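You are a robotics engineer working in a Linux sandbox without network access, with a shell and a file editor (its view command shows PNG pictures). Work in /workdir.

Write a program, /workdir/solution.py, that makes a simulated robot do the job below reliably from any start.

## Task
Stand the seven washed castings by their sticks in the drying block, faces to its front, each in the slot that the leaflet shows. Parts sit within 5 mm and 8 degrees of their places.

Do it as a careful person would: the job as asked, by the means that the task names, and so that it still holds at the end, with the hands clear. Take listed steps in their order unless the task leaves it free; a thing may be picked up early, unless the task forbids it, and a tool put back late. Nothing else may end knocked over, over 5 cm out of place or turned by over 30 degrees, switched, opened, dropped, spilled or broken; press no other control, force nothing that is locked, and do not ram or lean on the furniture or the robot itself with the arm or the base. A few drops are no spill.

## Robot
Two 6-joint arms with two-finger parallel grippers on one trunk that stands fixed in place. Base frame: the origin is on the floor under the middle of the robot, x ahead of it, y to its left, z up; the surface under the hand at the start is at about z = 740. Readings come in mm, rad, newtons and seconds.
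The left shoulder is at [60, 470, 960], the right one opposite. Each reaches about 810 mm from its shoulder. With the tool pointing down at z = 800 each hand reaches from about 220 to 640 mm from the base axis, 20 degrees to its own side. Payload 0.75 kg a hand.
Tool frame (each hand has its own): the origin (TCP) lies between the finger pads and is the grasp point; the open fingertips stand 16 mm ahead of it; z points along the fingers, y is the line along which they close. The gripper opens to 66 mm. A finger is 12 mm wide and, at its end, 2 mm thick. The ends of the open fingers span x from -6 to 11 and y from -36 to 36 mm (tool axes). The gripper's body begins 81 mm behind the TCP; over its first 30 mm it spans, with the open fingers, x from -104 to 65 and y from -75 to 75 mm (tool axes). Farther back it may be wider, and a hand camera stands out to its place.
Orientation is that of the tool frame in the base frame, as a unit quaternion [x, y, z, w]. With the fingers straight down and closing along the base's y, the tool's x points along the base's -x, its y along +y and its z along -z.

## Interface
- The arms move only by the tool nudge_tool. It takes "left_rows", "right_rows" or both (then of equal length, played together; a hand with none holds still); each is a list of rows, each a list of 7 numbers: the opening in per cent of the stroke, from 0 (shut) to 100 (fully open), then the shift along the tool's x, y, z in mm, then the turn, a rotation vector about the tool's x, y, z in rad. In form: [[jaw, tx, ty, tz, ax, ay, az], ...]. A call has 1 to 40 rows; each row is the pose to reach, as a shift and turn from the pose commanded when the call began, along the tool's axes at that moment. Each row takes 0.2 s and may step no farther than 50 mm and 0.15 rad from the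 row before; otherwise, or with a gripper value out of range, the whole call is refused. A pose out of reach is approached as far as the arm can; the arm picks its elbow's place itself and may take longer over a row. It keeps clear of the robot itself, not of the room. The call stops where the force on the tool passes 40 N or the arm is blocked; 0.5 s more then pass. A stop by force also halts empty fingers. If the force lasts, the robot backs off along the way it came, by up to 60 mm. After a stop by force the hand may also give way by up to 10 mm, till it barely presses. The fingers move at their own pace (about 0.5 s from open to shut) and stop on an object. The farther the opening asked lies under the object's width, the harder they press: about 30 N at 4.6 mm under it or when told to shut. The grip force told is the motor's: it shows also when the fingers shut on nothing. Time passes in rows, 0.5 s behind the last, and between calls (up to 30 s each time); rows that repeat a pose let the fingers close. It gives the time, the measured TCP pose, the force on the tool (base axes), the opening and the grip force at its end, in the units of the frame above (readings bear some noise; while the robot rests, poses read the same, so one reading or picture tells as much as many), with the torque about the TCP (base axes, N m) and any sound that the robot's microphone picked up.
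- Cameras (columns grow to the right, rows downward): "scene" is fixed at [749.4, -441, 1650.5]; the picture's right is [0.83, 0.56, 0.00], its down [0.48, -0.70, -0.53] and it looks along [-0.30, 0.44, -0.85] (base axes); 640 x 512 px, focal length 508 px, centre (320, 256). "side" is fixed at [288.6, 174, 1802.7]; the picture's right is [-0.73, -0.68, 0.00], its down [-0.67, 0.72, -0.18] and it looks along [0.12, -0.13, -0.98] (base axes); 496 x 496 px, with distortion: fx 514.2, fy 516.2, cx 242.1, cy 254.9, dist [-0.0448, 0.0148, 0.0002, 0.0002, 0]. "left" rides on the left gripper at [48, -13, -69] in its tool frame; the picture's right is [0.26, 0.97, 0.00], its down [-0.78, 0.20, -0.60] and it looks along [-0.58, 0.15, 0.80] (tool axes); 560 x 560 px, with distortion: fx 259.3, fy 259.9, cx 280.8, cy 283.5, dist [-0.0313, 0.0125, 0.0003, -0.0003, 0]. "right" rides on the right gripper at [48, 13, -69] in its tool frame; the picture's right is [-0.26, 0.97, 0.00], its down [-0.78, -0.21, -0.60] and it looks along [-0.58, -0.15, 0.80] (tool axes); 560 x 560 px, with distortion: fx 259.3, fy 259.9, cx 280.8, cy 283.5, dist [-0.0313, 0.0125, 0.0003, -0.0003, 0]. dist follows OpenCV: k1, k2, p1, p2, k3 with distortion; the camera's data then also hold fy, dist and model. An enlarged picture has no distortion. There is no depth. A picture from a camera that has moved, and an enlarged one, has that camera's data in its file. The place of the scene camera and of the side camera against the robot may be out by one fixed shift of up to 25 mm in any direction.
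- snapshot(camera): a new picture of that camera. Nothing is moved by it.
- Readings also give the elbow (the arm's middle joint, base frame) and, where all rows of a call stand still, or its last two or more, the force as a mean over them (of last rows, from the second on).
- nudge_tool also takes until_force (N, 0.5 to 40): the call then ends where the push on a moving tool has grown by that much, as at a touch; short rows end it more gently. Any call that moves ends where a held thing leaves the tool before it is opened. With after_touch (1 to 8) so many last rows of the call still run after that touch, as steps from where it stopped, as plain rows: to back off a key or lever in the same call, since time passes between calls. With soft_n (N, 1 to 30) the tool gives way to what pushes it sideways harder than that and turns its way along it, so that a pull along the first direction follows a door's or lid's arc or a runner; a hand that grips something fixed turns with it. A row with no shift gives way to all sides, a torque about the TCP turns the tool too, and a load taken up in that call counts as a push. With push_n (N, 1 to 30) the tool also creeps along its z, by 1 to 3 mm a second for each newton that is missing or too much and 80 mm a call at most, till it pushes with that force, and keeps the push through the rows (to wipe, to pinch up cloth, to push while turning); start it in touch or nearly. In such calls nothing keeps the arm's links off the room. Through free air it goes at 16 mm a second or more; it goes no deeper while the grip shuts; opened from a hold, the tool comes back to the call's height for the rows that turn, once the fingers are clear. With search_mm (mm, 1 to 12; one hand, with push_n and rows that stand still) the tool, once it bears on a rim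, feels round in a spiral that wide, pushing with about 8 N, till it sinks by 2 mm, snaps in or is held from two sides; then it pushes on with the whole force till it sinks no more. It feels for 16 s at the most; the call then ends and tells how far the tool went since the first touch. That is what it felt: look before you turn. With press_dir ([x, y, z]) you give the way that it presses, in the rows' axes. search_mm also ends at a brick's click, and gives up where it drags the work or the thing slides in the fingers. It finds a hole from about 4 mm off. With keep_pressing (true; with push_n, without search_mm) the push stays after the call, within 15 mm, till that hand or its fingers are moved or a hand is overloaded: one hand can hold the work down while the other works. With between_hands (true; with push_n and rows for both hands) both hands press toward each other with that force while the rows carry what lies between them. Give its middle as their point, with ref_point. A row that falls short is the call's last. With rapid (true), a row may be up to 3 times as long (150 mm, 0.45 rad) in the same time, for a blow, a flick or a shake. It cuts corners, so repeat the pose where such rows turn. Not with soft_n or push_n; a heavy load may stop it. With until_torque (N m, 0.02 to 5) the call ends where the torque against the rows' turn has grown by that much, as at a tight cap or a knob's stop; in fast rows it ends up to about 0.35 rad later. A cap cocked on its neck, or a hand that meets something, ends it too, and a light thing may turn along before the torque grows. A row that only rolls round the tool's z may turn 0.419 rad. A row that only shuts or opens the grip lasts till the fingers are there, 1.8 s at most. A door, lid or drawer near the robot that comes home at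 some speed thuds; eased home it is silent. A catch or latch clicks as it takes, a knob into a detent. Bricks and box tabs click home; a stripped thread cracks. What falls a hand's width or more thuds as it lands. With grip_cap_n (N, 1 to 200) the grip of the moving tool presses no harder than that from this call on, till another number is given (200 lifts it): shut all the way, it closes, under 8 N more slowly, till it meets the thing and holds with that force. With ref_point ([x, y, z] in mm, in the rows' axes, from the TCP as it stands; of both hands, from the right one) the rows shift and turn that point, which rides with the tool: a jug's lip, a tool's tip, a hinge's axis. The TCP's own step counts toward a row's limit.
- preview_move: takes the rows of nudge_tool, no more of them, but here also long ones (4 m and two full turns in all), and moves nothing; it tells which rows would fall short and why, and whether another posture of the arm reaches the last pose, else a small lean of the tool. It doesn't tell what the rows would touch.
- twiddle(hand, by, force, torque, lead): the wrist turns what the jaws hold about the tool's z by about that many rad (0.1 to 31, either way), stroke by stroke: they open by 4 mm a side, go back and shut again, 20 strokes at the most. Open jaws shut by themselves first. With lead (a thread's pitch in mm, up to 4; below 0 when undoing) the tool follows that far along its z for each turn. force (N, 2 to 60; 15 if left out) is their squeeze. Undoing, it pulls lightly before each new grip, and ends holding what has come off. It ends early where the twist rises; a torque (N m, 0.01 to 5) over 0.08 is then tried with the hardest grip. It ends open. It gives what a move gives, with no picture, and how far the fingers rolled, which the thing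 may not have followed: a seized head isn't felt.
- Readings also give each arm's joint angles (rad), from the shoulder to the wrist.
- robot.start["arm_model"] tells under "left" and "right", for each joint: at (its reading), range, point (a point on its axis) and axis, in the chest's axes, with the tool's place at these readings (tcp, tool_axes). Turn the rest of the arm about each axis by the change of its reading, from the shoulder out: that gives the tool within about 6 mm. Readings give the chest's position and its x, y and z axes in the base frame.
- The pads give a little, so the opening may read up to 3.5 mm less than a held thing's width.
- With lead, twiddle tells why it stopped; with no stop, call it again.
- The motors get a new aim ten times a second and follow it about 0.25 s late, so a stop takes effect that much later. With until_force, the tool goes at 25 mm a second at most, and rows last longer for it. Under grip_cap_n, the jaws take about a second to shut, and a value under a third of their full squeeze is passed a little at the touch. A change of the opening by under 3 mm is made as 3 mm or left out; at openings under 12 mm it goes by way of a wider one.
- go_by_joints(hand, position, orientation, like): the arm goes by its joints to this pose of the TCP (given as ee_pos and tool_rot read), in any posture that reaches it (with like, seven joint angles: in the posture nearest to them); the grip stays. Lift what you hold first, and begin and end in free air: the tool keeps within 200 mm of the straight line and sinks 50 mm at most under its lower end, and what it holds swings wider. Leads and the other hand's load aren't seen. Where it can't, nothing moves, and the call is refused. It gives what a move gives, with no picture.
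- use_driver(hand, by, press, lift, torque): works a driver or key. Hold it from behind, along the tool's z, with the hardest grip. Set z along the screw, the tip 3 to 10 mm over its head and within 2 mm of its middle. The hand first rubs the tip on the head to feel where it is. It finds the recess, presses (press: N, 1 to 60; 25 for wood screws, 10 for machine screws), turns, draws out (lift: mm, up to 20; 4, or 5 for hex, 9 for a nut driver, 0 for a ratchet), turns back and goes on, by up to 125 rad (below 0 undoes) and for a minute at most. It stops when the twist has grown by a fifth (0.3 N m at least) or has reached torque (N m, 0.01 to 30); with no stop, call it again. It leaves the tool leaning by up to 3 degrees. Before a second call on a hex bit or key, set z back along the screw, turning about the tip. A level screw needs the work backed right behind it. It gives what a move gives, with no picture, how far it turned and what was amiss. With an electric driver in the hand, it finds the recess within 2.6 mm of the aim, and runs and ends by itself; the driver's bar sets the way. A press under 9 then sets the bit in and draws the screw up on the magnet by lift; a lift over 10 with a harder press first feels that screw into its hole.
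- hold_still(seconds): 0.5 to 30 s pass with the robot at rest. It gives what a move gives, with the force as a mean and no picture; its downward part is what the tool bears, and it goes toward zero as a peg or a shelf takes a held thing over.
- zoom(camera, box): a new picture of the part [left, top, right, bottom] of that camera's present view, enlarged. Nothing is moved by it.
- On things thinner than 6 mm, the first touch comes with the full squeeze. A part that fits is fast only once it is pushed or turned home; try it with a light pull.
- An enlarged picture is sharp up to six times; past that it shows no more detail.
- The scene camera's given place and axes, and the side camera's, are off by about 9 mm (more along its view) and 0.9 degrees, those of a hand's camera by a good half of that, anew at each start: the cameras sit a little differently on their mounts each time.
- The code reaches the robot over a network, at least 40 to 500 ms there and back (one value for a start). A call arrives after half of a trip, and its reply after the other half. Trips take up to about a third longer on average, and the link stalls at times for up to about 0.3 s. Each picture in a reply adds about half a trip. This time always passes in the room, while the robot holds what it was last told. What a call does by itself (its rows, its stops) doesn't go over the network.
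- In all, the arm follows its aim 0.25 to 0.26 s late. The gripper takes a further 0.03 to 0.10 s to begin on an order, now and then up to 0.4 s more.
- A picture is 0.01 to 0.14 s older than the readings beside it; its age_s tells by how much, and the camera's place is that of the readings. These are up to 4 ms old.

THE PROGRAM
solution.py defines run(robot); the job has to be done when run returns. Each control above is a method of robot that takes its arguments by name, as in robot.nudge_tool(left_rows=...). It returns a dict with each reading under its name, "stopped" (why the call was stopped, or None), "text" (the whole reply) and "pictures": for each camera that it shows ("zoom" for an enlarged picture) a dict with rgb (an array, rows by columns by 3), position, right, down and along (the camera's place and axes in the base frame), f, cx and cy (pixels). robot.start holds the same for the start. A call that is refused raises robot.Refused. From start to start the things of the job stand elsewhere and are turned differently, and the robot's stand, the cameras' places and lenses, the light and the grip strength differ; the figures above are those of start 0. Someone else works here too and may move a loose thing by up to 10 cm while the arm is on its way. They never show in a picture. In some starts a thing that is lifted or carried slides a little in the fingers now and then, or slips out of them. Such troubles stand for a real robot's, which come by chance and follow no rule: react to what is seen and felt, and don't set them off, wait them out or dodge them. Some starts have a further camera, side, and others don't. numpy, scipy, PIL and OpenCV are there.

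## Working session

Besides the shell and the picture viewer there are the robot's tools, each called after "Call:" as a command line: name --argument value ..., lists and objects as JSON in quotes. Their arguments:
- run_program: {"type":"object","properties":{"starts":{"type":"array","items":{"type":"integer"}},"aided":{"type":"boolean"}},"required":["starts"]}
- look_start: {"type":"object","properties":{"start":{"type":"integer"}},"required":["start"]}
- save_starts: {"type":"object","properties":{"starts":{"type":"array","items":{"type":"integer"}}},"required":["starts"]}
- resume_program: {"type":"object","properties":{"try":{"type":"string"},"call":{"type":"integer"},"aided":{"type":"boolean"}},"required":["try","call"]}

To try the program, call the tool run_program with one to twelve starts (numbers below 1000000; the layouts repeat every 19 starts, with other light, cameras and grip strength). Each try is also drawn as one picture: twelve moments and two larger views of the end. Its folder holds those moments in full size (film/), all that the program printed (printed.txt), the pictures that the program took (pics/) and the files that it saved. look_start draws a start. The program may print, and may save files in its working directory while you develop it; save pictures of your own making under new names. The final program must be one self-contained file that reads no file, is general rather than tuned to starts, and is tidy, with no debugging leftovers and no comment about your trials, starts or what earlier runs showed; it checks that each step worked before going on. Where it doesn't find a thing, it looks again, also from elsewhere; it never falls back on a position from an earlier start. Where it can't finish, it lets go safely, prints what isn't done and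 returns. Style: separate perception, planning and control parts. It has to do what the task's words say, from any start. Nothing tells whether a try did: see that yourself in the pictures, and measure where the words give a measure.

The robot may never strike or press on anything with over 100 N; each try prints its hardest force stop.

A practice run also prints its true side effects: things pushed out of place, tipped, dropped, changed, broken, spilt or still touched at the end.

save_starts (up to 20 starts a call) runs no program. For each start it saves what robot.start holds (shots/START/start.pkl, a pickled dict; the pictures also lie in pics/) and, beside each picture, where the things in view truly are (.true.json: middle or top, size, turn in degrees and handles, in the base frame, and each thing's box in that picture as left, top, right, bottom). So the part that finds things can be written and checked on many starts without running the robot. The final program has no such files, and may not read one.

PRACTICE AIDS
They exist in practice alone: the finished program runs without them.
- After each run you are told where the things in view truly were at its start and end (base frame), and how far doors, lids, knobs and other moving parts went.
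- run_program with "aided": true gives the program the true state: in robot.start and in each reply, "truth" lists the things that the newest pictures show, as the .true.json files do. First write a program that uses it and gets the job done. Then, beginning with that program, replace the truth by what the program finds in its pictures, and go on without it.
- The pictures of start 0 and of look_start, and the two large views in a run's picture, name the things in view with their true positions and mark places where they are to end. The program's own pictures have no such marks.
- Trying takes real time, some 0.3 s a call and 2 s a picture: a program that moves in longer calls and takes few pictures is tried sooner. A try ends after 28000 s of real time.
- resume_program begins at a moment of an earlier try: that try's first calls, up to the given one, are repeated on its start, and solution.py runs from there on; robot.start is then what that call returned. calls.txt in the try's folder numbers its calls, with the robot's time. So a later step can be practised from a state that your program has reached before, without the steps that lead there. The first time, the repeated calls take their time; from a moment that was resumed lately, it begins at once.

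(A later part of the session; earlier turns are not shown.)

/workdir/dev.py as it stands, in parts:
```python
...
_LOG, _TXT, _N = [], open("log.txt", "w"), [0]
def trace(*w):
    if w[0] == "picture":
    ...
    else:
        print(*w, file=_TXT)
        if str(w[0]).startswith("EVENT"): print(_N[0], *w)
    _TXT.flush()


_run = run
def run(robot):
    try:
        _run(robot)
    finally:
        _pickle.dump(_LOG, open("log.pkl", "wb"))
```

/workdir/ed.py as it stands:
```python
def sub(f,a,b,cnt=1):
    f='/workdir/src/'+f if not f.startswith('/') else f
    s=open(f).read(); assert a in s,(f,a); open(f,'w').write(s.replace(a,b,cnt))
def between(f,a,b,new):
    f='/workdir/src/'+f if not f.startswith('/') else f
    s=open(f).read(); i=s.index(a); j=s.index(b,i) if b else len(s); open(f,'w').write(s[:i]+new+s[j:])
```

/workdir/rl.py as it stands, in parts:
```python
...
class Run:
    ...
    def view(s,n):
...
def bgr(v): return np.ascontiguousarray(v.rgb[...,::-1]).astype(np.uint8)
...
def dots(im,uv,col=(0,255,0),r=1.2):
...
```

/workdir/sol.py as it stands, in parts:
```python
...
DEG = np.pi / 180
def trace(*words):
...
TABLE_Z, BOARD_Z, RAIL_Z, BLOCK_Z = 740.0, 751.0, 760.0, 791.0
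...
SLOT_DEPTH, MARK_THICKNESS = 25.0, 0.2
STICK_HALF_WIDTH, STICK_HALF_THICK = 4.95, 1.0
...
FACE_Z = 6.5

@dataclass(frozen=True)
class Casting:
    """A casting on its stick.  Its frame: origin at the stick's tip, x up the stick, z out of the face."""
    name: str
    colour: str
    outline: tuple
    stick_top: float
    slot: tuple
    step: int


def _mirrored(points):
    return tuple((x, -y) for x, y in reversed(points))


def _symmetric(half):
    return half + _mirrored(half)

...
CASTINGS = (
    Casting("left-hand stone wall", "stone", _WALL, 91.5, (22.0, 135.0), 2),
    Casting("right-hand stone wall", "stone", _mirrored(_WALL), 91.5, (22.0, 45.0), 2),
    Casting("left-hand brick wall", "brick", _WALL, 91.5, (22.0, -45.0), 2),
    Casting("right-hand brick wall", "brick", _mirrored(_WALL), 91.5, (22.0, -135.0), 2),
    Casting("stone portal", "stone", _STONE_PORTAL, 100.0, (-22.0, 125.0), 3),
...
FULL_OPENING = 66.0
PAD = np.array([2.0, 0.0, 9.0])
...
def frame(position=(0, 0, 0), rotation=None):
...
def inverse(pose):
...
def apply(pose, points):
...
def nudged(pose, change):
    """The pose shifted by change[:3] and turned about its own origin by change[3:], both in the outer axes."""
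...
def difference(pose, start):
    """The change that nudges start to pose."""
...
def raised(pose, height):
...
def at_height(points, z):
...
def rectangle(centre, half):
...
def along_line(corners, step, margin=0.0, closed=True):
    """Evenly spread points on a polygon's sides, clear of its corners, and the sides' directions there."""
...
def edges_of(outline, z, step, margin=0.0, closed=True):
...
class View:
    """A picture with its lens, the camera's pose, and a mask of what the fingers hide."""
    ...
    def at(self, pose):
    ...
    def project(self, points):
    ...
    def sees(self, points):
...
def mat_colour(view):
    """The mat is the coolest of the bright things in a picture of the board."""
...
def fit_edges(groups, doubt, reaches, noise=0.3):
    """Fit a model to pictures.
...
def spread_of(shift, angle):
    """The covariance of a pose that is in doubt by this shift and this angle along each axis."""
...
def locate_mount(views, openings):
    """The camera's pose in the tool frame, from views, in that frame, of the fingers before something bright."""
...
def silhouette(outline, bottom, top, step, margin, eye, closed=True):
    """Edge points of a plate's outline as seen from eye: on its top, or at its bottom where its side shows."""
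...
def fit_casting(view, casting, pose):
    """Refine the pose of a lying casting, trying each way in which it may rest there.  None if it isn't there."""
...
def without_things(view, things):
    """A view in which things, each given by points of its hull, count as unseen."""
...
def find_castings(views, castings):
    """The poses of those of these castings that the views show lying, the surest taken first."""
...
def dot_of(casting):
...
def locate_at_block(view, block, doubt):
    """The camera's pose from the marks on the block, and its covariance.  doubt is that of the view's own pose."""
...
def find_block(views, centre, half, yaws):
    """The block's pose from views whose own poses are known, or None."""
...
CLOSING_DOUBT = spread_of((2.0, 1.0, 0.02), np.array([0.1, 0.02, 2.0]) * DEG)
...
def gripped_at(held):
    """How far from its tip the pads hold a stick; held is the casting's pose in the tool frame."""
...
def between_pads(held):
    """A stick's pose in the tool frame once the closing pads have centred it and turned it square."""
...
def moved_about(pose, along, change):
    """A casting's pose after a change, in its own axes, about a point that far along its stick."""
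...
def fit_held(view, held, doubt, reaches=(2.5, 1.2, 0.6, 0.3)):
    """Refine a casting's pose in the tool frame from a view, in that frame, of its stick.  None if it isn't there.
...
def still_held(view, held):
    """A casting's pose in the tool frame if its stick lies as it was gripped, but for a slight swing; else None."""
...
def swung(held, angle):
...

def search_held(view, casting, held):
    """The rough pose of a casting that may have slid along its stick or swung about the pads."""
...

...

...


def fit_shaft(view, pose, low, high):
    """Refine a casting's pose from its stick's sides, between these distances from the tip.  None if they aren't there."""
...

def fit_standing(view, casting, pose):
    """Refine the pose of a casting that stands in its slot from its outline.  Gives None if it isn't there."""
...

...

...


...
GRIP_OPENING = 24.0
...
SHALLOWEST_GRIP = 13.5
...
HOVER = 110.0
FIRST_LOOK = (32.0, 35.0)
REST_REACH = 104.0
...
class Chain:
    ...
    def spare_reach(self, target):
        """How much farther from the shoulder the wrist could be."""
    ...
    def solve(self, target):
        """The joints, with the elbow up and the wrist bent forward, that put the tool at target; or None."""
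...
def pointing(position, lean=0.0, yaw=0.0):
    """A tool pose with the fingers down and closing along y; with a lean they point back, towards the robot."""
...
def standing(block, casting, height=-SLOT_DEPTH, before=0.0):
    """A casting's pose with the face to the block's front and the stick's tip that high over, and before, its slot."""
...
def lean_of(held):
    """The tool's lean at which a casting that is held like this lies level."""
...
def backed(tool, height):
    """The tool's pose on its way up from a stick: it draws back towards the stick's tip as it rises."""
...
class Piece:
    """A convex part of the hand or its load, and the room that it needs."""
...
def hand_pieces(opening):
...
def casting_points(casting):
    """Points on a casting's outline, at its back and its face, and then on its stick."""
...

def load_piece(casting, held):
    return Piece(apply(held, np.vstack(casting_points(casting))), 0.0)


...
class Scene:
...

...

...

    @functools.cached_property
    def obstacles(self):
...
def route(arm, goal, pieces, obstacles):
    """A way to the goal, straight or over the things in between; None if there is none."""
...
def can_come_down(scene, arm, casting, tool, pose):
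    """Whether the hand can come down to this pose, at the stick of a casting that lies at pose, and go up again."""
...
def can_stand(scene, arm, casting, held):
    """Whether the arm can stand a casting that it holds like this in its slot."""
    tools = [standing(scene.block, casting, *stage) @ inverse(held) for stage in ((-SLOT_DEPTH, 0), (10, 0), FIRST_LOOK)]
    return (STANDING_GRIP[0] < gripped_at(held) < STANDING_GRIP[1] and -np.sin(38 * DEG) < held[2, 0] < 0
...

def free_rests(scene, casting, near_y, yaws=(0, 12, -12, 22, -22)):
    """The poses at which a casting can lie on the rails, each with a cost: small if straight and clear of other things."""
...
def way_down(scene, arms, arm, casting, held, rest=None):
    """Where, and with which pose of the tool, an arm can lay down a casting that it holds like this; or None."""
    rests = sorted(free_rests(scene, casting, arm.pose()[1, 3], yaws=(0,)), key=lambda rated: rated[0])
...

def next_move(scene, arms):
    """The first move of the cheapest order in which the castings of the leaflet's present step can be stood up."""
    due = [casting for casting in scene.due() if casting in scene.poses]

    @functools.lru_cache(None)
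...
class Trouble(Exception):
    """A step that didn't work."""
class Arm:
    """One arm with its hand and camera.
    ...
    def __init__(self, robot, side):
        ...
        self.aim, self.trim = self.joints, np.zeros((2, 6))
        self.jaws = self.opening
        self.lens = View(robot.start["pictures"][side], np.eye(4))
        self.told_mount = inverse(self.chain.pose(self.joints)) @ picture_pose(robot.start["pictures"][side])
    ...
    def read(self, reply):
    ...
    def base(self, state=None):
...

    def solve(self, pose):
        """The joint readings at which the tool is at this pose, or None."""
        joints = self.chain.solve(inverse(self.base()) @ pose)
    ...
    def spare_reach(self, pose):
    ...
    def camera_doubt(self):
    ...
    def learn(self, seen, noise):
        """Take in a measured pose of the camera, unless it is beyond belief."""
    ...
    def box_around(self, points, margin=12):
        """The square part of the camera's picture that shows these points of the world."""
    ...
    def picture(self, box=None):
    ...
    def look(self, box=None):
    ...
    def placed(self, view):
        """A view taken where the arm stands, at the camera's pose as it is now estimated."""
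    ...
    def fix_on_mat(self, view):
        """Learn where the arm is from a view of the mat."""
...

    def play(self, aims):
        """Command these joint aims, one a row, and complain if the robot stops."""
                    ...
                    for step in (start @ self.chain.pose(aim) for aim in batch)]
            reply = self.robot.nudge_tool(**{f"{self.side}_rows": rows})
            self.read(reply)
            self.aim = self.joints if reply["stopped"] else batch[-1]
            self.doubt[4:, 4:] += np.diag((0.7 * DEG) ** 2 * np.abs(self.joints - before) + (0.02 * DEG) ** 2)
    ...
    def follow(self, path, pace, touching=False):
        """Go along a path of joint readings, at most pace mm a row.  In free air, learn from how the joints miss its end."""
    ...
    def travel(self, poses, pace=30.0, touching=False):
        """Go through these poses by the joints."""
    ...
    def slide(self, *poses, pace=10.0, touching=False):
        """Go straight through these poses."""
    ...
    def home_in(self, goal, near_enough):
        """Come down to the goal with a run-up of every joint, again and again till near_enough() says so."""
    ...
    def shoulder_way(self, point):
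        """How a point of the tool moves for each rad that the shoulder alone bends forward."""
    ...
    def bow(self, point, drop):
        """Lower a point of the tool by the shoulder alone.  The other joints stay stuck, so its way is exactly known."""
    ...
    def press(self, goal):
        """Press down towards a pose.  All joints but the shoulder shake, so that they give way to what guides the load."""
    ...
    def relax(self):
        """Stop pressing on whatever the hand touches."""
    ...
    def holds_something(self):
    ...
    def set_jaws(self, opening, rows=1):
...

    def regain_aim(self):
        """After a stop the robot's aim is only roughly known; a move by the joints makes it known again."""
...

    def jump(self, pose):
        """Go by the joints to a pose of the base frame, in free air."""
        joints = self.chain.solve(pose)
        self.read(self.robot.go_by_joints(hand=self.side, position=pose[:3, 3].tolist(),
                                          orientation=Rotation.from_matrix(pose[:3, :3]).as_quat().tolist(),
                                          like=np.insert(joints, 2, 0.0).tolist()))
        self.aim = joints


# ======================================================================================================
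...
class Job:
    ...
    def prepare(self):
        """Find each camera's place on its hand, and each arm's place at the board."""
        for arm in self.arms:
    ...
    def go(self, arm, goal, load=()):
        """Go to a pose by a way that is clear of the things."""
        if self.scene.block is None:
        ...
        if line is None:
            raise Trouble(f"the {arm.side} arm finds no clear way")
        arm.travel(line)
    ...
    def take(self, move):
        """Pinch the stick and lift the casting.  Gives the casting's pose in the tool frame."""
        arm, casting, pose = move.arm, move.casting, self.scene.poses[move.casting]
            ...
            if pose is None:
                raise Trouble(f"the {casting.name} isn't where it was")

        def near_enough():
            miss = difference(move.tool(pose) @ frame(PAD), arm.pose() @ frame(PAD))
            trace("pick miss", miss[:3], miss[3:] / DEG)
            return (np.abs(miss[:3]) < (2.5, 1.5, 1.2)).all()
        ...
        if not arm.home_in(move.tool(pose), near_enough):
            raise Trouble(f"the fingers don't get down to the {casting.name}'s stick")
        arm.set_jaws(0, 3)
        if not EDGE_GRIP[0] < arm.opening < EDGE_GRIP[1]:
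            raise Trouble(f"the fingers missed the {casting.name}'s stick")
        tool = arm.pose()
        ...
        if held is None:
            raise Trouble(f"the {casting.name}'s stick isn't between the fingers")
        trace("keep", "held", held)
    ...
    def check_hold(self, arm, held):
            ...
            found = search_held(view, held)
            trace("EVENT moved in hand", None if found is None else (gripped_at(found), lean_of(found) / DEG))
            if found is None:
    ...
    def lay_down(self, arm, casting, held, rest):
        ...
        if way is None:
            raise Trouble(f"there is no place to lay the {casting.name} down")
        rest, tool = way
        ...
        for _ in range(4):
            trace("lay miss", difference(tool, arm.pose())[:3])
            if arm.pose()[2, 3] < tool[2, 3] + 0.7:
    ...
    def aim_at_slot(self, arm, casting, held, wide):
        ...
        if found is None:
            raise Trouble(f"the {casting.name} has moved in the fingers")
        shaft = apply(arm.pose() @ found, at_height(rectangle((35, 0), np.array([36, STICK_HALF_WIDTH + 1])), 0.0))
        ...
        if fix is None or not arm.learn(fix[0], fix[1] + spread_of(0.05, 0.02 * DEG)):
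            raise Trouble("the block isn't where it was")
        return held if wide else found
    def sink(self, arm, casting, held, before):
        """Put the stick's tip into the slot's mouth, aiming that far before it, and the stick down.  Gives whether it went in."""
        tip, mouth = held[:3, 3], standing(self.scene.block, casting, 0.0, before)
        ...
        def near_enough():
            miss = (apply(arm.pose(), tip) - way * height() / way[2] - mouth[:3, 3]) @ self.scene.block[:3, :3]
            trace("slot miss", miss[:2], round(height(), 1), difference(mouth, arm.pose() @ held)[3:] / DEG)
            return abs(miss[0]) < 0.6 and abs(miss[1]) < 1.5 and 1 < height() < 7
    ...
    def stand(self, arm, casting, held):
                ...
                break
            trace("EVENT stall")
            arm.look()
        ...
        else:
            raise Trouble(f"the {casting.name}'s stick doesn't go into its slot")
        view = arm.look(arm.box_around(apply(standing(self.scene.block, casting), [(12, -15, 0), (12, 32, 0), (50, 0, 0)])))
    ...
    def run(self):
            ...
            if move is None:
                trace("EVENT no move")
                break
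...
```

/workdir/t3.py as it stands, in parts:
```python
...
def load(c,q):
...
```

```bash
cd /workdir && cp -r src src_v2 && python - <<'E'
from ed import *
# ---- arm
sub('60_arm.py','''        self.jaws = self.opening
''','''        self.jaws, self.load = self.opening, None
''')
sub('60_arm.py','''            reply = self.robot.nudge_tool(**{f"{self.side}_rows": rows})
            self.read(reply)
''','''            reply = self.call(self.robot.nudge_tool, **{f"{self.side}_rows": rows})
''')
sub('60_arm.py','''    def play(self, aims):''','''    def call(self, control, **arguments):
        try:
            reply = control(**arguments)
        except self.robot.Refused as refusal:
            raise Trouble(f"the {self.side} arm refused to move: {refusal}") from refusal
        self.read(reply)
        return reply

    def play(self, aims):''')
between('60_arm.py','    def jump(self, pose):',None,'''    def jump(self, pose):
        """Go by the joints to a pose of the base frame, in free air."""
        joints = self.chain.solve(pose)
        if joints is None:
            raise Trouble(f"the {self.side} arm can't reach that far")
        self.call(self.robot.go_by_joints, hand=self.side, position=pose[:3, 3].tolist(),
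                  orientation=Rotation.from_matrix(pose[:3, :3]).as_quat().tolist(), like=np.insert(joints, 2, 0.0).tolist())
        self.aim = joints
''')
sub('40_chain.py','FIRST_LOOK = (32.0, 35.0)','SLOT_LOOKS = ((28.0, 55.0), (40.0, 95.0))')
sub('50_plan.py','(10, 0), FIRST_LOOK)','(10, 0), SLOT_LOOKS[0])')
# ---- scene
between('45_room.py','@dataclass\nclass Scene','    @functools.cached_property','''@dataclass
class Scene:
    """Where the block and the castings are, as far as known, and which of the castings stand in their slots."""
    block: np.ndarray
    poses: dict
    done: frozenset = frozenset()

    def with_pose(self, casting, pose):
        return Scene(self.block, {**self.poses, casting: pose}, self.done - {casting})

    def with_standing(self, casting):
        return Scene(self.block, {**self.poses, casting: standing(self.block, casting)}, self.done | {casting})

    def without(self, casting):
        return Scene(self.block, {c: pose for c, pose in self.poses.items() if c != casting}, self.done - {casting})

''')
sub('45_room.py','''def load_piece(casting, held):
    return Piece(apply(held, np.vstack(casting_points(casting))), 0.0)
''','''def load_piece(casting, *holds):
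    """The space that a casting takes up in the tool frame if it is held in any of these ways."""
    return Piece(np.vstack([apply(held, np.vstack(casting_points(casting))) for held in holds]), 0.0)
''')
sub('50_plan.py','''def next_move(scene, arms):
    """The first move of the cheapest order in which the castings of the leaflet's present step can be stood up."""
    due = [casting for casting in scene.due() if casting in scene.poses]
''','''def next_move(scene, arms, due):
    """The first move of the cheapest order in which these castings can be stood up; None if there is none."""
    due = [casting for casting in due if casting in scene.poses]
''')
sub('38_held.py','def fit_standing(','''def find_standing(views, block):
    """The castings that the views show standing in their slots."""
    def stands(casting):
        pose = standing(block, casting)
        outline = apply(pose, at_height(along_line(casting.outline, 5.0)[0], FACE_Z))
        best = sorted(views, key=lambda view: abs(view.pose[1, 3] - pose[1, 3]) / 500 - view.sees(outline).mean())
        return any(fit_standing(view, casting, pose) is not None for view in best[:2])
    return frozenset(filter(stands, CASTINGS))


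def fit_standing(''')
E
cat > t12.py <<'E'
import sys
from rl import *
import sol
sol.trace=lambda *w: print('   ',*w) if w[0]=='standing' else None
name=sys.argv[1]; r=Run(name)
ns=[n for n,p in r.pics.items() if p['meta']['f']<300 and p['opening']>60 and p['tool'][2,3]>925]
groups=[ns[k:k+6] for k in range(0,len(ns),6)]
for g in groups:
    views=[r.view(n) for n in g]; block=find_block(views,(0,0),np.array([200,300]),np.arange(-20,21,2)*DEG)
    print(g,block[:2,3]); print([CASTINGS.index(c) for c in find_standing(views,block)])
ims=[]
for v in (views[2],views[5]):
    im=bgr(v)
    for c in CASTINGS: dots(im,v.project(apply(standing(block,c),edges_of(c.outline,FACE_Z,3)[0])),r=0.7)
    ims.append(im)
cv2.imwrite('v/a.png',np.hstack(ims))
E
python build.py dev.py; python t12.py 014_start11
```

```text
[8, 10, 12, 14, 16, 18] [68.13  0.06]
    standing [-9.19  5.82 -0.85 -3.88  3.45 -5.29] [0.31 0.05]
    standing [-2.54  2.23  0.05  2.31  0.53  5.96] [0.38 0.  ]
    standing [ 2.12 -3.59  0.63  2.01  0.38  0.68] [0.27 0.05]
    standing [0. 0. 0. 0. 0. 0.] [0. 0.]
    standing [ 6.08 -2.35 -0.37  3.01  0.26 -0.05] [0.36 0.  ]
    standing [0. 0. 0. 0. 0. 0.] [0. 0.]
    standing [ 2.06  0.26 -0.12 -5.43  0.94 -1.97] [0.24 0.03]
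    standing [0. 0. 0. 0. 0. 0.] [0. 0.]
    standing [-3.21 -4.53 -1.91  5.74 -0.83  1.62] [0.22 0.23]
    standing [ 4.82  2.62 -0.41  0.32  0.58  1.18] [0.24 0.  ]
    standing [-1.46  0.21 -0.97  2.46 -0.51 -3.17] [0.27 0.15]
    standing [ 0.58 -0.21 -0.07 -0.49  0.18 -2.19] [0.27 0.  ]
    standing [-6.38 -1.92 -6.08 -2.87  1.93  0.65] [0.38 0.12]
    standing [ 7.2   0.58 -0.57  2.09  0.73 -7.67] [0.42 0.  ]
[]
[39, 41, 43, 45, 47, 49] [68.14  0.06]
    standing [-6.41 -4.73 -1.76  5.88  1.65  1.47] [0.46 0.1 ]
    standing [-3.29  3.32  0.03  1.45  0.75  6.74] [0.41 0.  ]
    standing [ 0.81  0.73 -0.3   0.95 -0.04  2.65] [0.29 0.  ]
    standing [0. 0. 0. 0. 0. 0.] [0. 0.]
    standing [ 1.45 -0.55  0.74 -0.37 -2.4  -2.79] [0.95 1.  ]
    standing [ 0.26  0.43  0.99  0.42 -1.43  2.46] [0.94 0.98]
    standing [ 5.51  2.17  3.52  5.74 -0.66 -7.43] [0.2  0.11]
    standing [ 1.78  4.18 -0.95 -1.04  0.23 -0.79] [0.24 0.  ]
    standing [ 0.36 -2.84  1.    0.33 -0.29 -0.75] [0.27 0.12]
    standing [ 0.06  0.14  0.58 -1.41  0.97 -2.19] [0.34 0.  ]
    standing [-3.16 -4.37 -4.88 -6.27  0.14  3.87] [0.35 0.29]
    standing [ 1.06  0.57  1.25  8.28  0.95 -7.43] [0.46 0.  ]
[2, 3]
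[101, 103, 105, 107, 109, 111] [68.21  0.14]
    standing [-0.69 -0.33  0.23  0.74 -1.32 -2.29] [0.93 0.9 ]
    standing [-1.1  -0.1   0.14 -1.46 -1.02  3.  ] [0.92 0.4 ]
    standing [0. 0. 0. 0. 0. 0.] [0. 0.]
    standing [ 1.3  -0.59 -0.09  0.95  0.3  -2.96] [0.97 1.  ]
    standing [ 0.29 -0.05 -0.96 -0.95  0.99  2.83] [0.96 0.98]
    standing [ 2.25  6.22  2.31  3.48  2.63 -3.44] [0.23 0.2 ]
    standing [ 4.07  1.41 -0.34  0.1   0.73  2.37] [0.24 0.  ]
    standing [-0.45  0.06 -0.38 -1.13 -2.48  0.19] [0.89 0.91]
    standing [-0.93 -3.31  0.66 -4.1   1.55  2.42] [0.37 0.26]
    standing [ 6.91  0.61 -0.52  2.03  0.68 -8.16] [0.4 0. ]
[0, 3, 2, 5]
```

View /workdir/v/a.png

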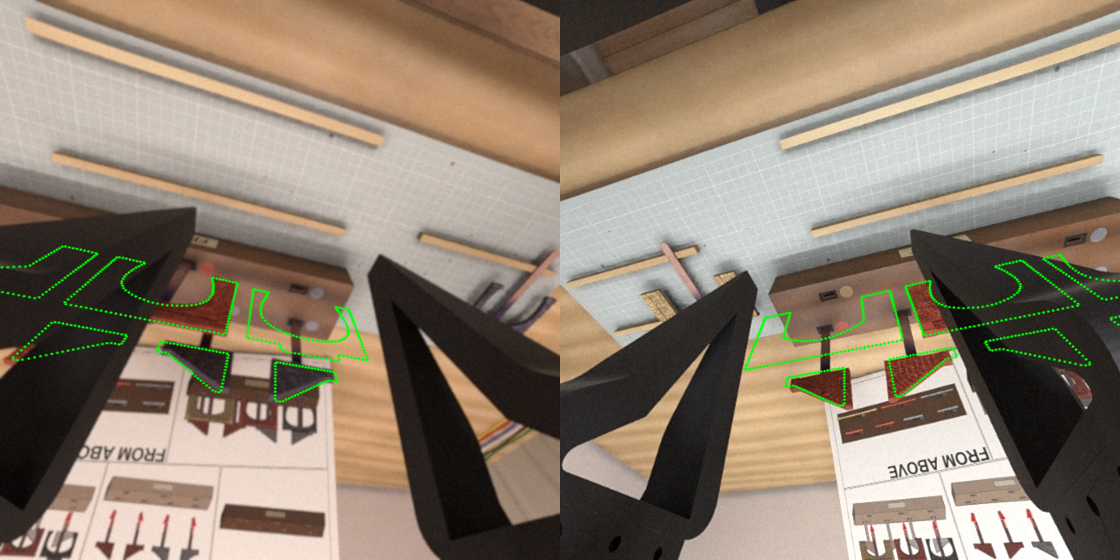

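```bash
cd /workdir && python - <<'E'
from ed import *
between('38_held.py','def find_standing(',None,'''def stands_in_slot(view, block, casting):
    """Whether a view shows the casting's outline where it belongs: upright, and down in its slot."""
    pose = standing(block, casting)
    points, ways = silhouette(casting.outline, STICK_HALF_THICK, FACE_Z, 2.5, 0.8, apply(inverse(pose), view.pose[:3, 3]))

    def edges(change):
        moved = moved_about(pose, SLOT_DEPTH, change)
        return apply(moved, points), ways @ moved[:3, :3].T, view.pose

    doubt = spread_of((4.0, 1.0, 1.0), np.array([2.0, 1.5, 2.0]) * DEG)
    change, _, (share,) = fit_edges([(view, view.rgb, 15, edges)], doubt, (6.0, 3.0, 1.5, 1.0), noise=0.4)
    trace("standing", (change * [1, 1, 1, 57.3, 57.3, 57.3]).round(2), np.round(share, 2))
    return share > 0.68 and abs(change[0]) < 5 and np.abs(change[3:]).max() < 8 * DEG


def find_standing(views, block):
    """The castings that the views show standing in their slots."""
    def stands(casting):
        outline = apply(standing(block, casting), at_height(along_line(casting.outline, 5.0)[0], FACE_Z))
        best = sorted(views, key=lambda view: abs(view.pose[1, 3] - outline[:, 1].mean()) / 500 - view.sees(outline).mean())
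        return any(stands_in_slot(view, block, casting) for view in best[:2])

    return frozenset(filter(stands, CASTINGS))
''')
E
cat > src/70_job.py <<'E'


# ======================================================================================================
# The job
# ======================================================================================================

FINGER_BOX, MAT_BOX = [120, 110, 440, 430], [130, 0, 430, 300]
# Where a hand stands (x, y to its own side, z, lean) to see its fingers, and to find the board; in the base frame.
FINGER_LOOKS = ((360, 380, 970, -20), (370, 240, 950, 5), (400, 320, 980, -10), (340, 440, 960, -25))
BOARD_LOOKS = ((370, 240, 950, 5), (400, 330, 950, 5), (350, 160, 950, 0), (420, 240, 970, 15))
# The lines (x, z, lean) along which the hands look the board over.
SURVEY_LINES = ((-50, 940, 5), (-90, 950, 20), (-10, 970, 8))
EDGE_GRIP = (7.0, 11.5)
MOST_TURNS, MOST_SEARCHES = 12, 3


class Job:
    def __init__(self, robot):
        self.arms = [Arm(robot, side) for side in ("left", "right")]
        self.scene = Scene(None, {})
        self.survey_lines = itertools.cycle(SURVEY_LINES)

    # ---- getting to know the arms and the board ----

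    def prepare(self):
        """Find each camera's place on its hand, and each arm's place at the board."""
        for arm in self.arms:
            arm.jump(arm.own_side(*FINGER_LOOKS[0]))
        for arm in self.arms:
            self.find_camera(arm)
            self.find_board(arm)
            self.park(arm)

    @staticmethod
    def find_camera(arm):
        for spot in FINGER_LOOKS:
            arm.follow([arm.chain.solve(arm.own_side(*spot))], 30)
            views, openings = [], []
            for opening in (44, FULL_OPENING):
                arm.set_jaws(opening, 2)
                views.append(View(arm.picture(FINGER_BOX), arm.told_mount))
                openings.append(arm.opening)
            mount = locate_mount(views, openings)
            if mount is not None:
                trace("mount", mount[:3, 3])
                arm.mount = mount
                return
            trace("EVENT no mount")
        raise Trouble(f"the {arm.side} camera doesn't show the fingers")

    @staticmethod
    def find_board(arm):
        for spot in BOARD_LOOKS:
            arm.follow([arm.chain.solve(arm.own_side(*spot))], 30)
            view = arm.look(MAT_BOX)
            if arm.fix_on_mat(view):
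                arm.cast = mat_colour(view)
                return
            trace("EVENT no board")
        raise Trouble(f"the {arm.side} camera doesn't show the board")

    def park(self, arm):
        goal = arm.base() @ arm.own_side(340, 400, 970, 0)
        if np.linalg.norm(difference(goal, arm.pose())[:3]) > 30:
            self.go(arm, goal)

    def go(self, arm, goal, load=()):
        """Go to a pose by a way that is clear of the things."""
        if self.scene.block is None:
            return arm.slide(goal, pace=30)
        pieces = hand_pieces(FULL_OPENING if arm.jaws > GRIP_OPENING else GRIP_OPENING) + list(load)
        line = route(arm, goal, pieces, self.scene.obstacles)
        if line is None:
            raise Trouble(f"the {arm.side} arm finds no clear way")
        arm.travel(line)

    def look_over(self, x, z, lean):
        """Views of the whole board, taken along a line."""
        views = []
        for arm in self.arms:
            arm.jaws = FULL_OPENING
            spots = [pointing((x, arm.sign * y, z), lean * DEG) for y in range(380, 79, -30)]
            spots = [spot for spot in spots if arm.spare_reach(spot) > 10]
            for spot in spots[:1] + spots[len(spots) // 2:][:1] + spots[-1:]:
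                self.go(arm, spot)
                arm.fix_on_mat(arm.look(MAT_BOX))
                views.append(arm.look())
            self.park(arm)
        return views

    def survey(self, wanted):
        """Note where the block and the castings are.  If any of the wanted ones doesn't show, look from elsewhere too."""
        views = []
        for line in itertools.islice(self.survey_lines, len(SURVEY_LINES)):
            views += self.look_over(*line)
            scene = find_scene(views, self.scene.done)
            if scene is not None:
                self.scene = scene
                trace("scene", scene.block[:2, 3], sorted(map(CASTINGS.index, scene.done)), {CASTINGS.index(c): p[:3, 3].round() for c, p in scene.poses.items() if c not in scene.done})
                if all(casting in scene.poses for casting in wanted):
                    return
            trace("EVENT survey incomplete")
        if scene is None:
            raise Trouble("the drying block is nowhere to be seen")

    # ---- taking a casting ----

    def come_close(self, move):
        """Bring the open fingers over the stick, looking on the way.  Gives whether the move can go on as planned."""
        arm, casting = move.arm, move.casting
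        pose = planned = self.scene.poses[casting]
        arm.jaws = GRIP_OPENING
        self.go(arm, backed(move.tool(pose), HOVER))
        for height in (45, 14):
            arm.slide(backed(move.tool(pose), height), pace=15)
            view = arm.look()
            arm.fix_on_mat(view)
            pose = fit_casting(arm.placed(view), casting, pose)
            if pose is None:
                raise Trouble(f"the {casting.name} isn't where it was")
            self.scene = self.scene.with_pose(casting, pose)
            if not still_fits(self.scene, move, planned):
                trace("EVENT replan")
                arm.slide(backed(move.tool(planned), HOVER), pace=20)
                return False
        return True

    def take(self, move):
        """Pinch the stick and lift the casting."""
        arm, casting, pose = move.arm, move.casting, self.scene.poses[move.casting]

        def near_enough():
            miss = difference(move.tool(pose) @ frame(PAD), arm.pose() @ frame(PAD))
            trace("pick miss", miss[:3], miss[3:] / DEG)
            return (np.abs(miss[:3]) < (2.5, 1.5, 1.2)).all()

        arm.slide(raised(move.tool(pose), 3), pace=6)
        if not arm.home_in(move.tool(pose), near_enough):
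            raise Trouble(f"the fingers don't get down to the {casting.name}'s stick")
        arm.set_jaws(0, 3)
        if not EDGE_GRIP[0] < arm.opening < EDGE_GRIP[1]:
            raise Trouble(f"the fingers missed the {casting.name}'s stick")
        tool = arm.pose()
        held = between_pads(inverse(tool) @ pose)
        held = fit_held(self.look_at_stick(arm, held), held, CLOSING_DOUBT)
        if held is None:
            raise Trouble(f"the {casting.name}'s stick isn't between the fingers")
        trace("keep", "held", held)
        arm.load, self.scene = (casting, held), self.scene.without(casting)
        arm.slide(backed(tool, 18), pace=6)
        arm.slide(backed(tool, HOVER), pace=20)

    @staticmethod
    def look_at_stick(arm, held):
        return arm.look(arm.box_around(apply(arm.pose() @ held, [(-6, 0, 0), (gripped_at(held), 0, 0)]))).at(arm.mount)

    def hold_has_lasted(self, arm):
        """Whether the stick lies in the fingers as before.  If it doesn't, note roughly how it lies now."""
        casting, held = arm.load
        if not arm.holds_something():
            raise Trouble(f"the {casting.name} fell")
        if still_held(self.look_at_stick(arm, held), held) is not None:
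            return True
        arm.load = casting, search_held(arm.look().at(arm.mount), casting, held)
        trace("EVENT moved in hand", round(gripped_at(arm.load[1]) - gripped_at(held)), round((lean_of(held) - lean_of(arm.load[1])) / DEG))
        return False

    # ---- laying it down ----

    def lay_down(self, arm, rest=None):
        """Lay the casting on the rails: at this rest if possible, else at a free one."""
        for _ in range(3):
            casting, held = arm.load
            way = way_down(self.scene, self.arms, arm, casting, held, rest)
            if way is None:
                raise Trouble(f"there is no place to lay the {casting.name} down")
            rest, tool = way
            trace("lay down", rest[:3, 3], lean_of(held) / DEG, lean_of(inverse(tool) @ rest) / DEG)
            self.go(arm, backed(tool, HOVER), [load_piece(casting, held)])
            if self.hold_has_lasted(arm) or held_alike(held, arm.load[1]):
                break
        arm.fix_on_mat(arm.look(MAT_BOX))
        arm.slide(raised(tool, 45), pace=15)
        arm.slide(raised(tool, 30), pace=6)
        arm.slide(raised(tool, 3), pace=6, touching=True)
        for _ in range(4):
            trace("lay miss", difference(tool, arm.pose())[:3])
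            if arm.pose()[2, 3] < tool[2, 3] + 0.7:
                break
            arm.bow(PAD, arm.pose()[2, 3] - tool[2, 3] + 0.3)
        arm.relax()
        arm.let_go(GRIP_OPENING)
        self.scene = self.scene.with_pose(casting, rest)
        arm.slide(backed(tool, 18), backed(tool, HOVER), pace=15)

    # ---- standing it up ----

    def aim_at_slot(self, arm, close):
        """Look at the stick and the block, and learn where the arm is.  Gives the casting's pose in the tool frame, or None."""
        (casting, held), block = arm.load, self.scene.block
        marks = apply(block, at_height([np.add(casting.slot, (-9, -12)), np.add(dot_of(casting), (-9, 9))], BLOCK_Z))
        view = arm.look(arm.box_around(np.vstack([marks, apply(arm.pose() @ held, [(gripped_at(held) - 8, 0, 0)])])) if close else None)
        held = still_held(view.at(arm.mount), held)
        if held is None:
            raise Trouble(f"the {casting.name} has moved in the fingers")
        shaft = apply(arm.pose() @ held, at_height(rectangle((35, 0), np.array([36, STICK_HALF_WIDTH + 1])), 0.0))
        fix = locate_at_block(without_things(view, [shaft]), block, arm.camera_doubt())
        return held if fix is not None and arm.learn(fix[0], fix[1] + spread_of(0.05, 0.02 * DEG)) else None

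    def sink(self, arm, casting, held, before):
        """Put the stick's tip into the slot's mouth, aiming that far before it, and the stick down.  Gives whether it went in."""
        tip, mouth = held[:3, 3], standing(self.scene.block, casting, 0.0, before)
        way = arm.shoulder_way(tip)

        def height():
            return apply(arm.pose(), tip)[2] - BLOCK_Z

        def near_enough():
            miss = (apply(arm.pose(), tip) - way * height() / way[2] - mouth[:3, 3]) @ self.scene.block[:3, :3]
            trace("slot miss", miss[:2], round(height(), 1), difference(mouth, arm.pose() @ held)[3:] / DEG)
            return abs(miss[0]) < 0.6 and abs(miss[1]) < 1.5 and 1 < height() < 7

        def skids():
            return height() > -3 and np.linalg.norm((apply(arm.pose(), tip) - mouth[:3, 3])[:2]) > 3

        arm.home_in(nudged(mouth, np.r_[4 * way / way[2], 0, 0, 0]) @ inverse(held), near_enough)
        arm.bow(tip, height() + 5)
        trace("bow", round(height(), 1))
        push = 6.0
        while height() > 1.5 - SLOT_DEPTH and push < 20 and not skids():
            last = height()
            arm.press(raised(arm.pose(), -push))
            trace("sink", push, round(height(), 1), difference(standing(self.scene.block, casting), arm.pose() @ held)[:2], difference(mouth, arm.pose() @ held)[3:] / DEG)
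            push = 6.0 if height() < last - 1.5 else push + 5
        arm.relax()
        return height() < -0.6 * SLOT_DEPTH

    def insert(self, arm):
        """Carry the casting to its slot and put its stick in."""
        casting, held = arm.load

        def tool(*stage):
            return standing(self.scene.block, casting, *stage) @ inverse(held)

        for stage in SLOT_LOOKS:
            self.go(arm, tool(*stage), [load_piece(casting, held)])
            if self.aim_at_slot(arm, close=False) is not None:
                break
            trace("EVENT no block at first look")
        else:
            raise Trouble("the block isn't where it was")
        for before in (0.0, -2.5, 2.5):
            arm.slide(tool(18), tool(9), pace=8)
            seen = self.aim_at_slot(arm, close=True)
            if seen is None:
                trace("EVENT no block at close look")
                continue
            if self.sink(arm, casting, seen, before):
                view = arm.look(arm.box_around(apply(standing(self.scene.block, casting), [(12, -15, 0), (12, 32, 0), (50, 0, 0)])))
                if fit_shaft(view, arm.pose() @ seen, SLOT_DEPTH + 2, gripped_at(seen) - 4) is None:
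                    break
                return
            trace("EVENT stall")
            arm.slide(raised(arm.pose(), BLOCK_Z + 16 - apply(arm.pose(), held[:3, 3])[2]), pace=5, touching=True)
        raise Trouble(f"the {casting.name}'s stick doesn't go into its slot")

    def stand(self, arm):
        """Stand the casting in its slot, let go, and see that it stays."""
        casting = arm.load[0]
        self.insert(arm)
        arm.let_go(GRIP_OPENING)
        self.scene = self.scene.with_standing(casting)
        arm.slide(arm.pose() @ frame((0, 0, -30)), pace=8)
        arm.jaws = 50
        arm.slide(nudged(arm.pose(), np.r_[-25, 0, 10, 0, 0, 0]), pace=15)
        if not stands_in_slot(arm.look(), self.scene.block, casting):
            self.scene = replace(self.scene, done=self.scene.done - {casting})
            raise Trouble(f"the {casting.name} doesn't seem to stand in its slot")
        arm.jaws = GRIP_OPENING

    # ---- when a step goes wrong ----

    @staticmethod
    def draw_back(arm):
        """Take the hand away from where it is: a load upwards, out of any slot, and level fingers out from under a casting."""
        tool = arm.pose()
        level = tool[2, 2] > -0.6 and arm.load is None
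        arm.slide(tool @ frame((0, 0, -35)) if level else raised(tool, 32), pace=8, touching=True)
        arm.slide(nudged(arm.pose(), np.r_[-30, 0, 25, 0, 0, 0]), pace=15, touching=True)
        arm.regain_aim()

    def put_back(self, arm):
        """Take a casting to where it shows against the mat, see how it is held, and lay it down."""
        casting, held = arm.load
        any_swing = load_piece(casting, *(swung(held, angle) for angle in np.arange(0, 360, 30) * DEG))
        spot = next((spot for spot in (pointing((-70, arm.pose()[1, 3] + arm.sign * aside, 900), 15 * DEG) for aside in range(0, 400, 25))
                     if arm.spare_reach(spot) > 20), arm.pose())
        self.go(arm, spot, [any_swing])
        self.hold_has_lasted(arm)
        self.lay_down(arm)

    def clear(self, arm):
        """Get a hand empty and out of the way."""
        for attempt in range(4):
            try:
                if arm.load is None or not arm.holds_something():
                    arm.let_go(max(arm.jaws, GRIP_OPENING))
                elif attempt == 3:
                    arm.set_down(BOARD_Z + 20, GRIP_OPENING)
                self.draw_back(arm)
                if arm.load is not None:
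                    self.put_back(arm)
                return self.park(arm)
            except Trouble as trouble:
                report(trouble)
        raise Trouble(f"the {arm.side} hand can't be got clear")

    # ---- the whole ----

    def carry_out(self, move):
        arm = move.arm
        trace("MOVE", CASTINGS.index(move.casting), arm.side, move.along, round(move.lean / DEG), None if move.rest is None else move.rest[:2, 3])
        for other in self.arms:
            if other is not arm:
                self.park(other)
        if self.come_close(move):
            self.take(move)
            if self.hold_has_lasted(arm) and move.rest is None and can_stand(self.scene, arm, *arm.load):
                self.stand(arm)
            else:
                self.lay_down(arm, move.rest)

    def work(self):
        """Stand the castings, row by row.  A casting is given up when it has had its turns, or can't be found or taken."""
        self.prepare()
        self.survey(CASTINGS)
        turns, searches = dict.fromkeys(CASTINGS, MOST_TURNS), 0
        while left := [casting for casting in CASTINGS if casting not in self.scene.done and turns[casting] > 0]:
            due = [casting for casting in left if casting.step == left[0].step]
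            move = next_move(self.scene, self.arms, due)
            if move is None and searches == MOST_SEARCHES:
                turns.update(dict.fromkeys(due, 0))
                searches = 0
            elif move is None:
                trace("EVENT no move")
                searches += 1
                self.survey(due)
            else:
                turns[move.casting] -= 1
                try:
                    self.carry_out(move)
                except Trouble as trouble:
                    report(trouble)
                    self.clear(move.arm)
                    self.survey(left)
            if len(self.scene.done) == len(CASTINGS):
                self.survey(CASTINGS)

    def run(self):
        try:
            self.work()
        except Trouble as trouble:
            report(trouble)
        for arm in self.arms:
            try:
                self.park(arm)
            except Trouble as trouble:
                report(trouble)
        left = [casting.name for casting in CASTINGS if casting not in self.scene.done]
        print(f"Not done: the {', the '.join(left)}." if left else "All seven castings stand in their slots.")


def report(trouble):
    trace("EVENT", trouble)


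def run(robot):
    Job(robot).run()
E
python - <<'E'
from ed import *
sub('60_arm.py','''    def solve(self, pose):
        """The joint readings''','''    def own_side(self, x, y, z, lean):
        """A pose in the base frame, with y counted to this arm's side and the lean in degrees."""
        return pointing((x, self.sign * y, z), lean * DEG)

    def solve(self, pose):
        """The joint readings''')
sub('60_arm.py','''    def regain_aim(self):''','''    def let_go(self, opening):
        self.load = None
        self.set_jaws(opening, 2)

    def set_down(self, height, opening):
        """The last way to be rid of a load: go straight down until it touches, or the tool is at this height, and let go."""
        while self.pose()[2, 3] > height + 5:
            last = self.pose()[2, 3]
            self.slide(raised(self.pose(), max(height - last, -12)), pace=4, touching=True)
            if self.pose()[2, 3] > last - 3:
                break
        self.relax()
        self.let_go(opening)

    def regain_aim(self):''')
sub('38_held.py','def search_held(','''def held_alike(held, other):
    """Whether two holds are so alike that a casting is laid down the same way from both."""
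    return abs(lean_of(held) - lean_of(other)) < 15 * DEG and abs(gripped_at(held) - gripped_at(other)) < 8


def search_held(''')
open('/workdir/src/38_held.py','a').write('''

def find_scene(views, stood):
    """What the views show, or None without the block.  Castings that stood before still do, unless they are seen lying."""
    block = find_block(views, (0, 0), np.array([200, 300]), np.arange(-20, 21, 2) * DEG)
    if block is None:
        return None
    seen = find_standing(views, block)
    hulls = [apply(standing(block, casting), np.vstack(casting_points(casting))) for casting in seen | stood]
    lying = find_castings([without_things(view, hulls) for view in views], [casting for casting in CASTINGS if casting not in seen])
    return functools.reduce(Scene.with_standing, (seen | stood) - set(lying), Scene(block, lying))
''')
sub('50_plan.py','def free_rests(','''def still_fits(scene, move, planned):
    """Whether a move that was planned for a casting at one pose can be made where the casting lies now."""
    pose, others = scene.poses[move.casting], scene.without(move.casting)
    change, tool = difference(pose, planned), move.tool(pose)
    if np.linalg.norm(change[:3]) < 4 and np.linalg.norm(change[3:]) < 3 * DEG:
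        return True
    return (apply(inverse(tool) @ pose, (move.along, 0, 0))[2] < SHALLOWEST_GRIP
            and can_come_down(others, move.arm, move.casting, tool, pose))


def free_rests(''')
s=open('/workdir/dev.py').read()
s=s.replace('''        if str(w[0]).startswith("EVENT"): print(_N[0], *w)''','''        if str(w[0]).startswith("EVENT"): print(_N[0], " ".join(map(str, w))[6:70])''')
s=s.replace('''        _run(robot)
''','''        _run(robot)
        p = robot.snapshot(camera="scene")["pictures"]["scene"]; cv2.imwrite("end_scene.png", p["rgb"][..., ::-1])
''')
open('/workdir/dev.py','w').write(s)
E
python build.py dev.py; python -m pyflakes sol.py 2>&1 | head; python t12.py 014_start11 | grep -v "^    st"
```

```text
python3.13: No module named pyflakes
[8, 10, 12, 14, 16, 18] [68.13  0.06]
[]
[39, 41, 43, 45, 47, 49] [68.14  0.06]
[3, 2]
[101, 103, 105, 107, 109, 111] [68.21  0.14]
[5, 0, 3, 2, 1]
```

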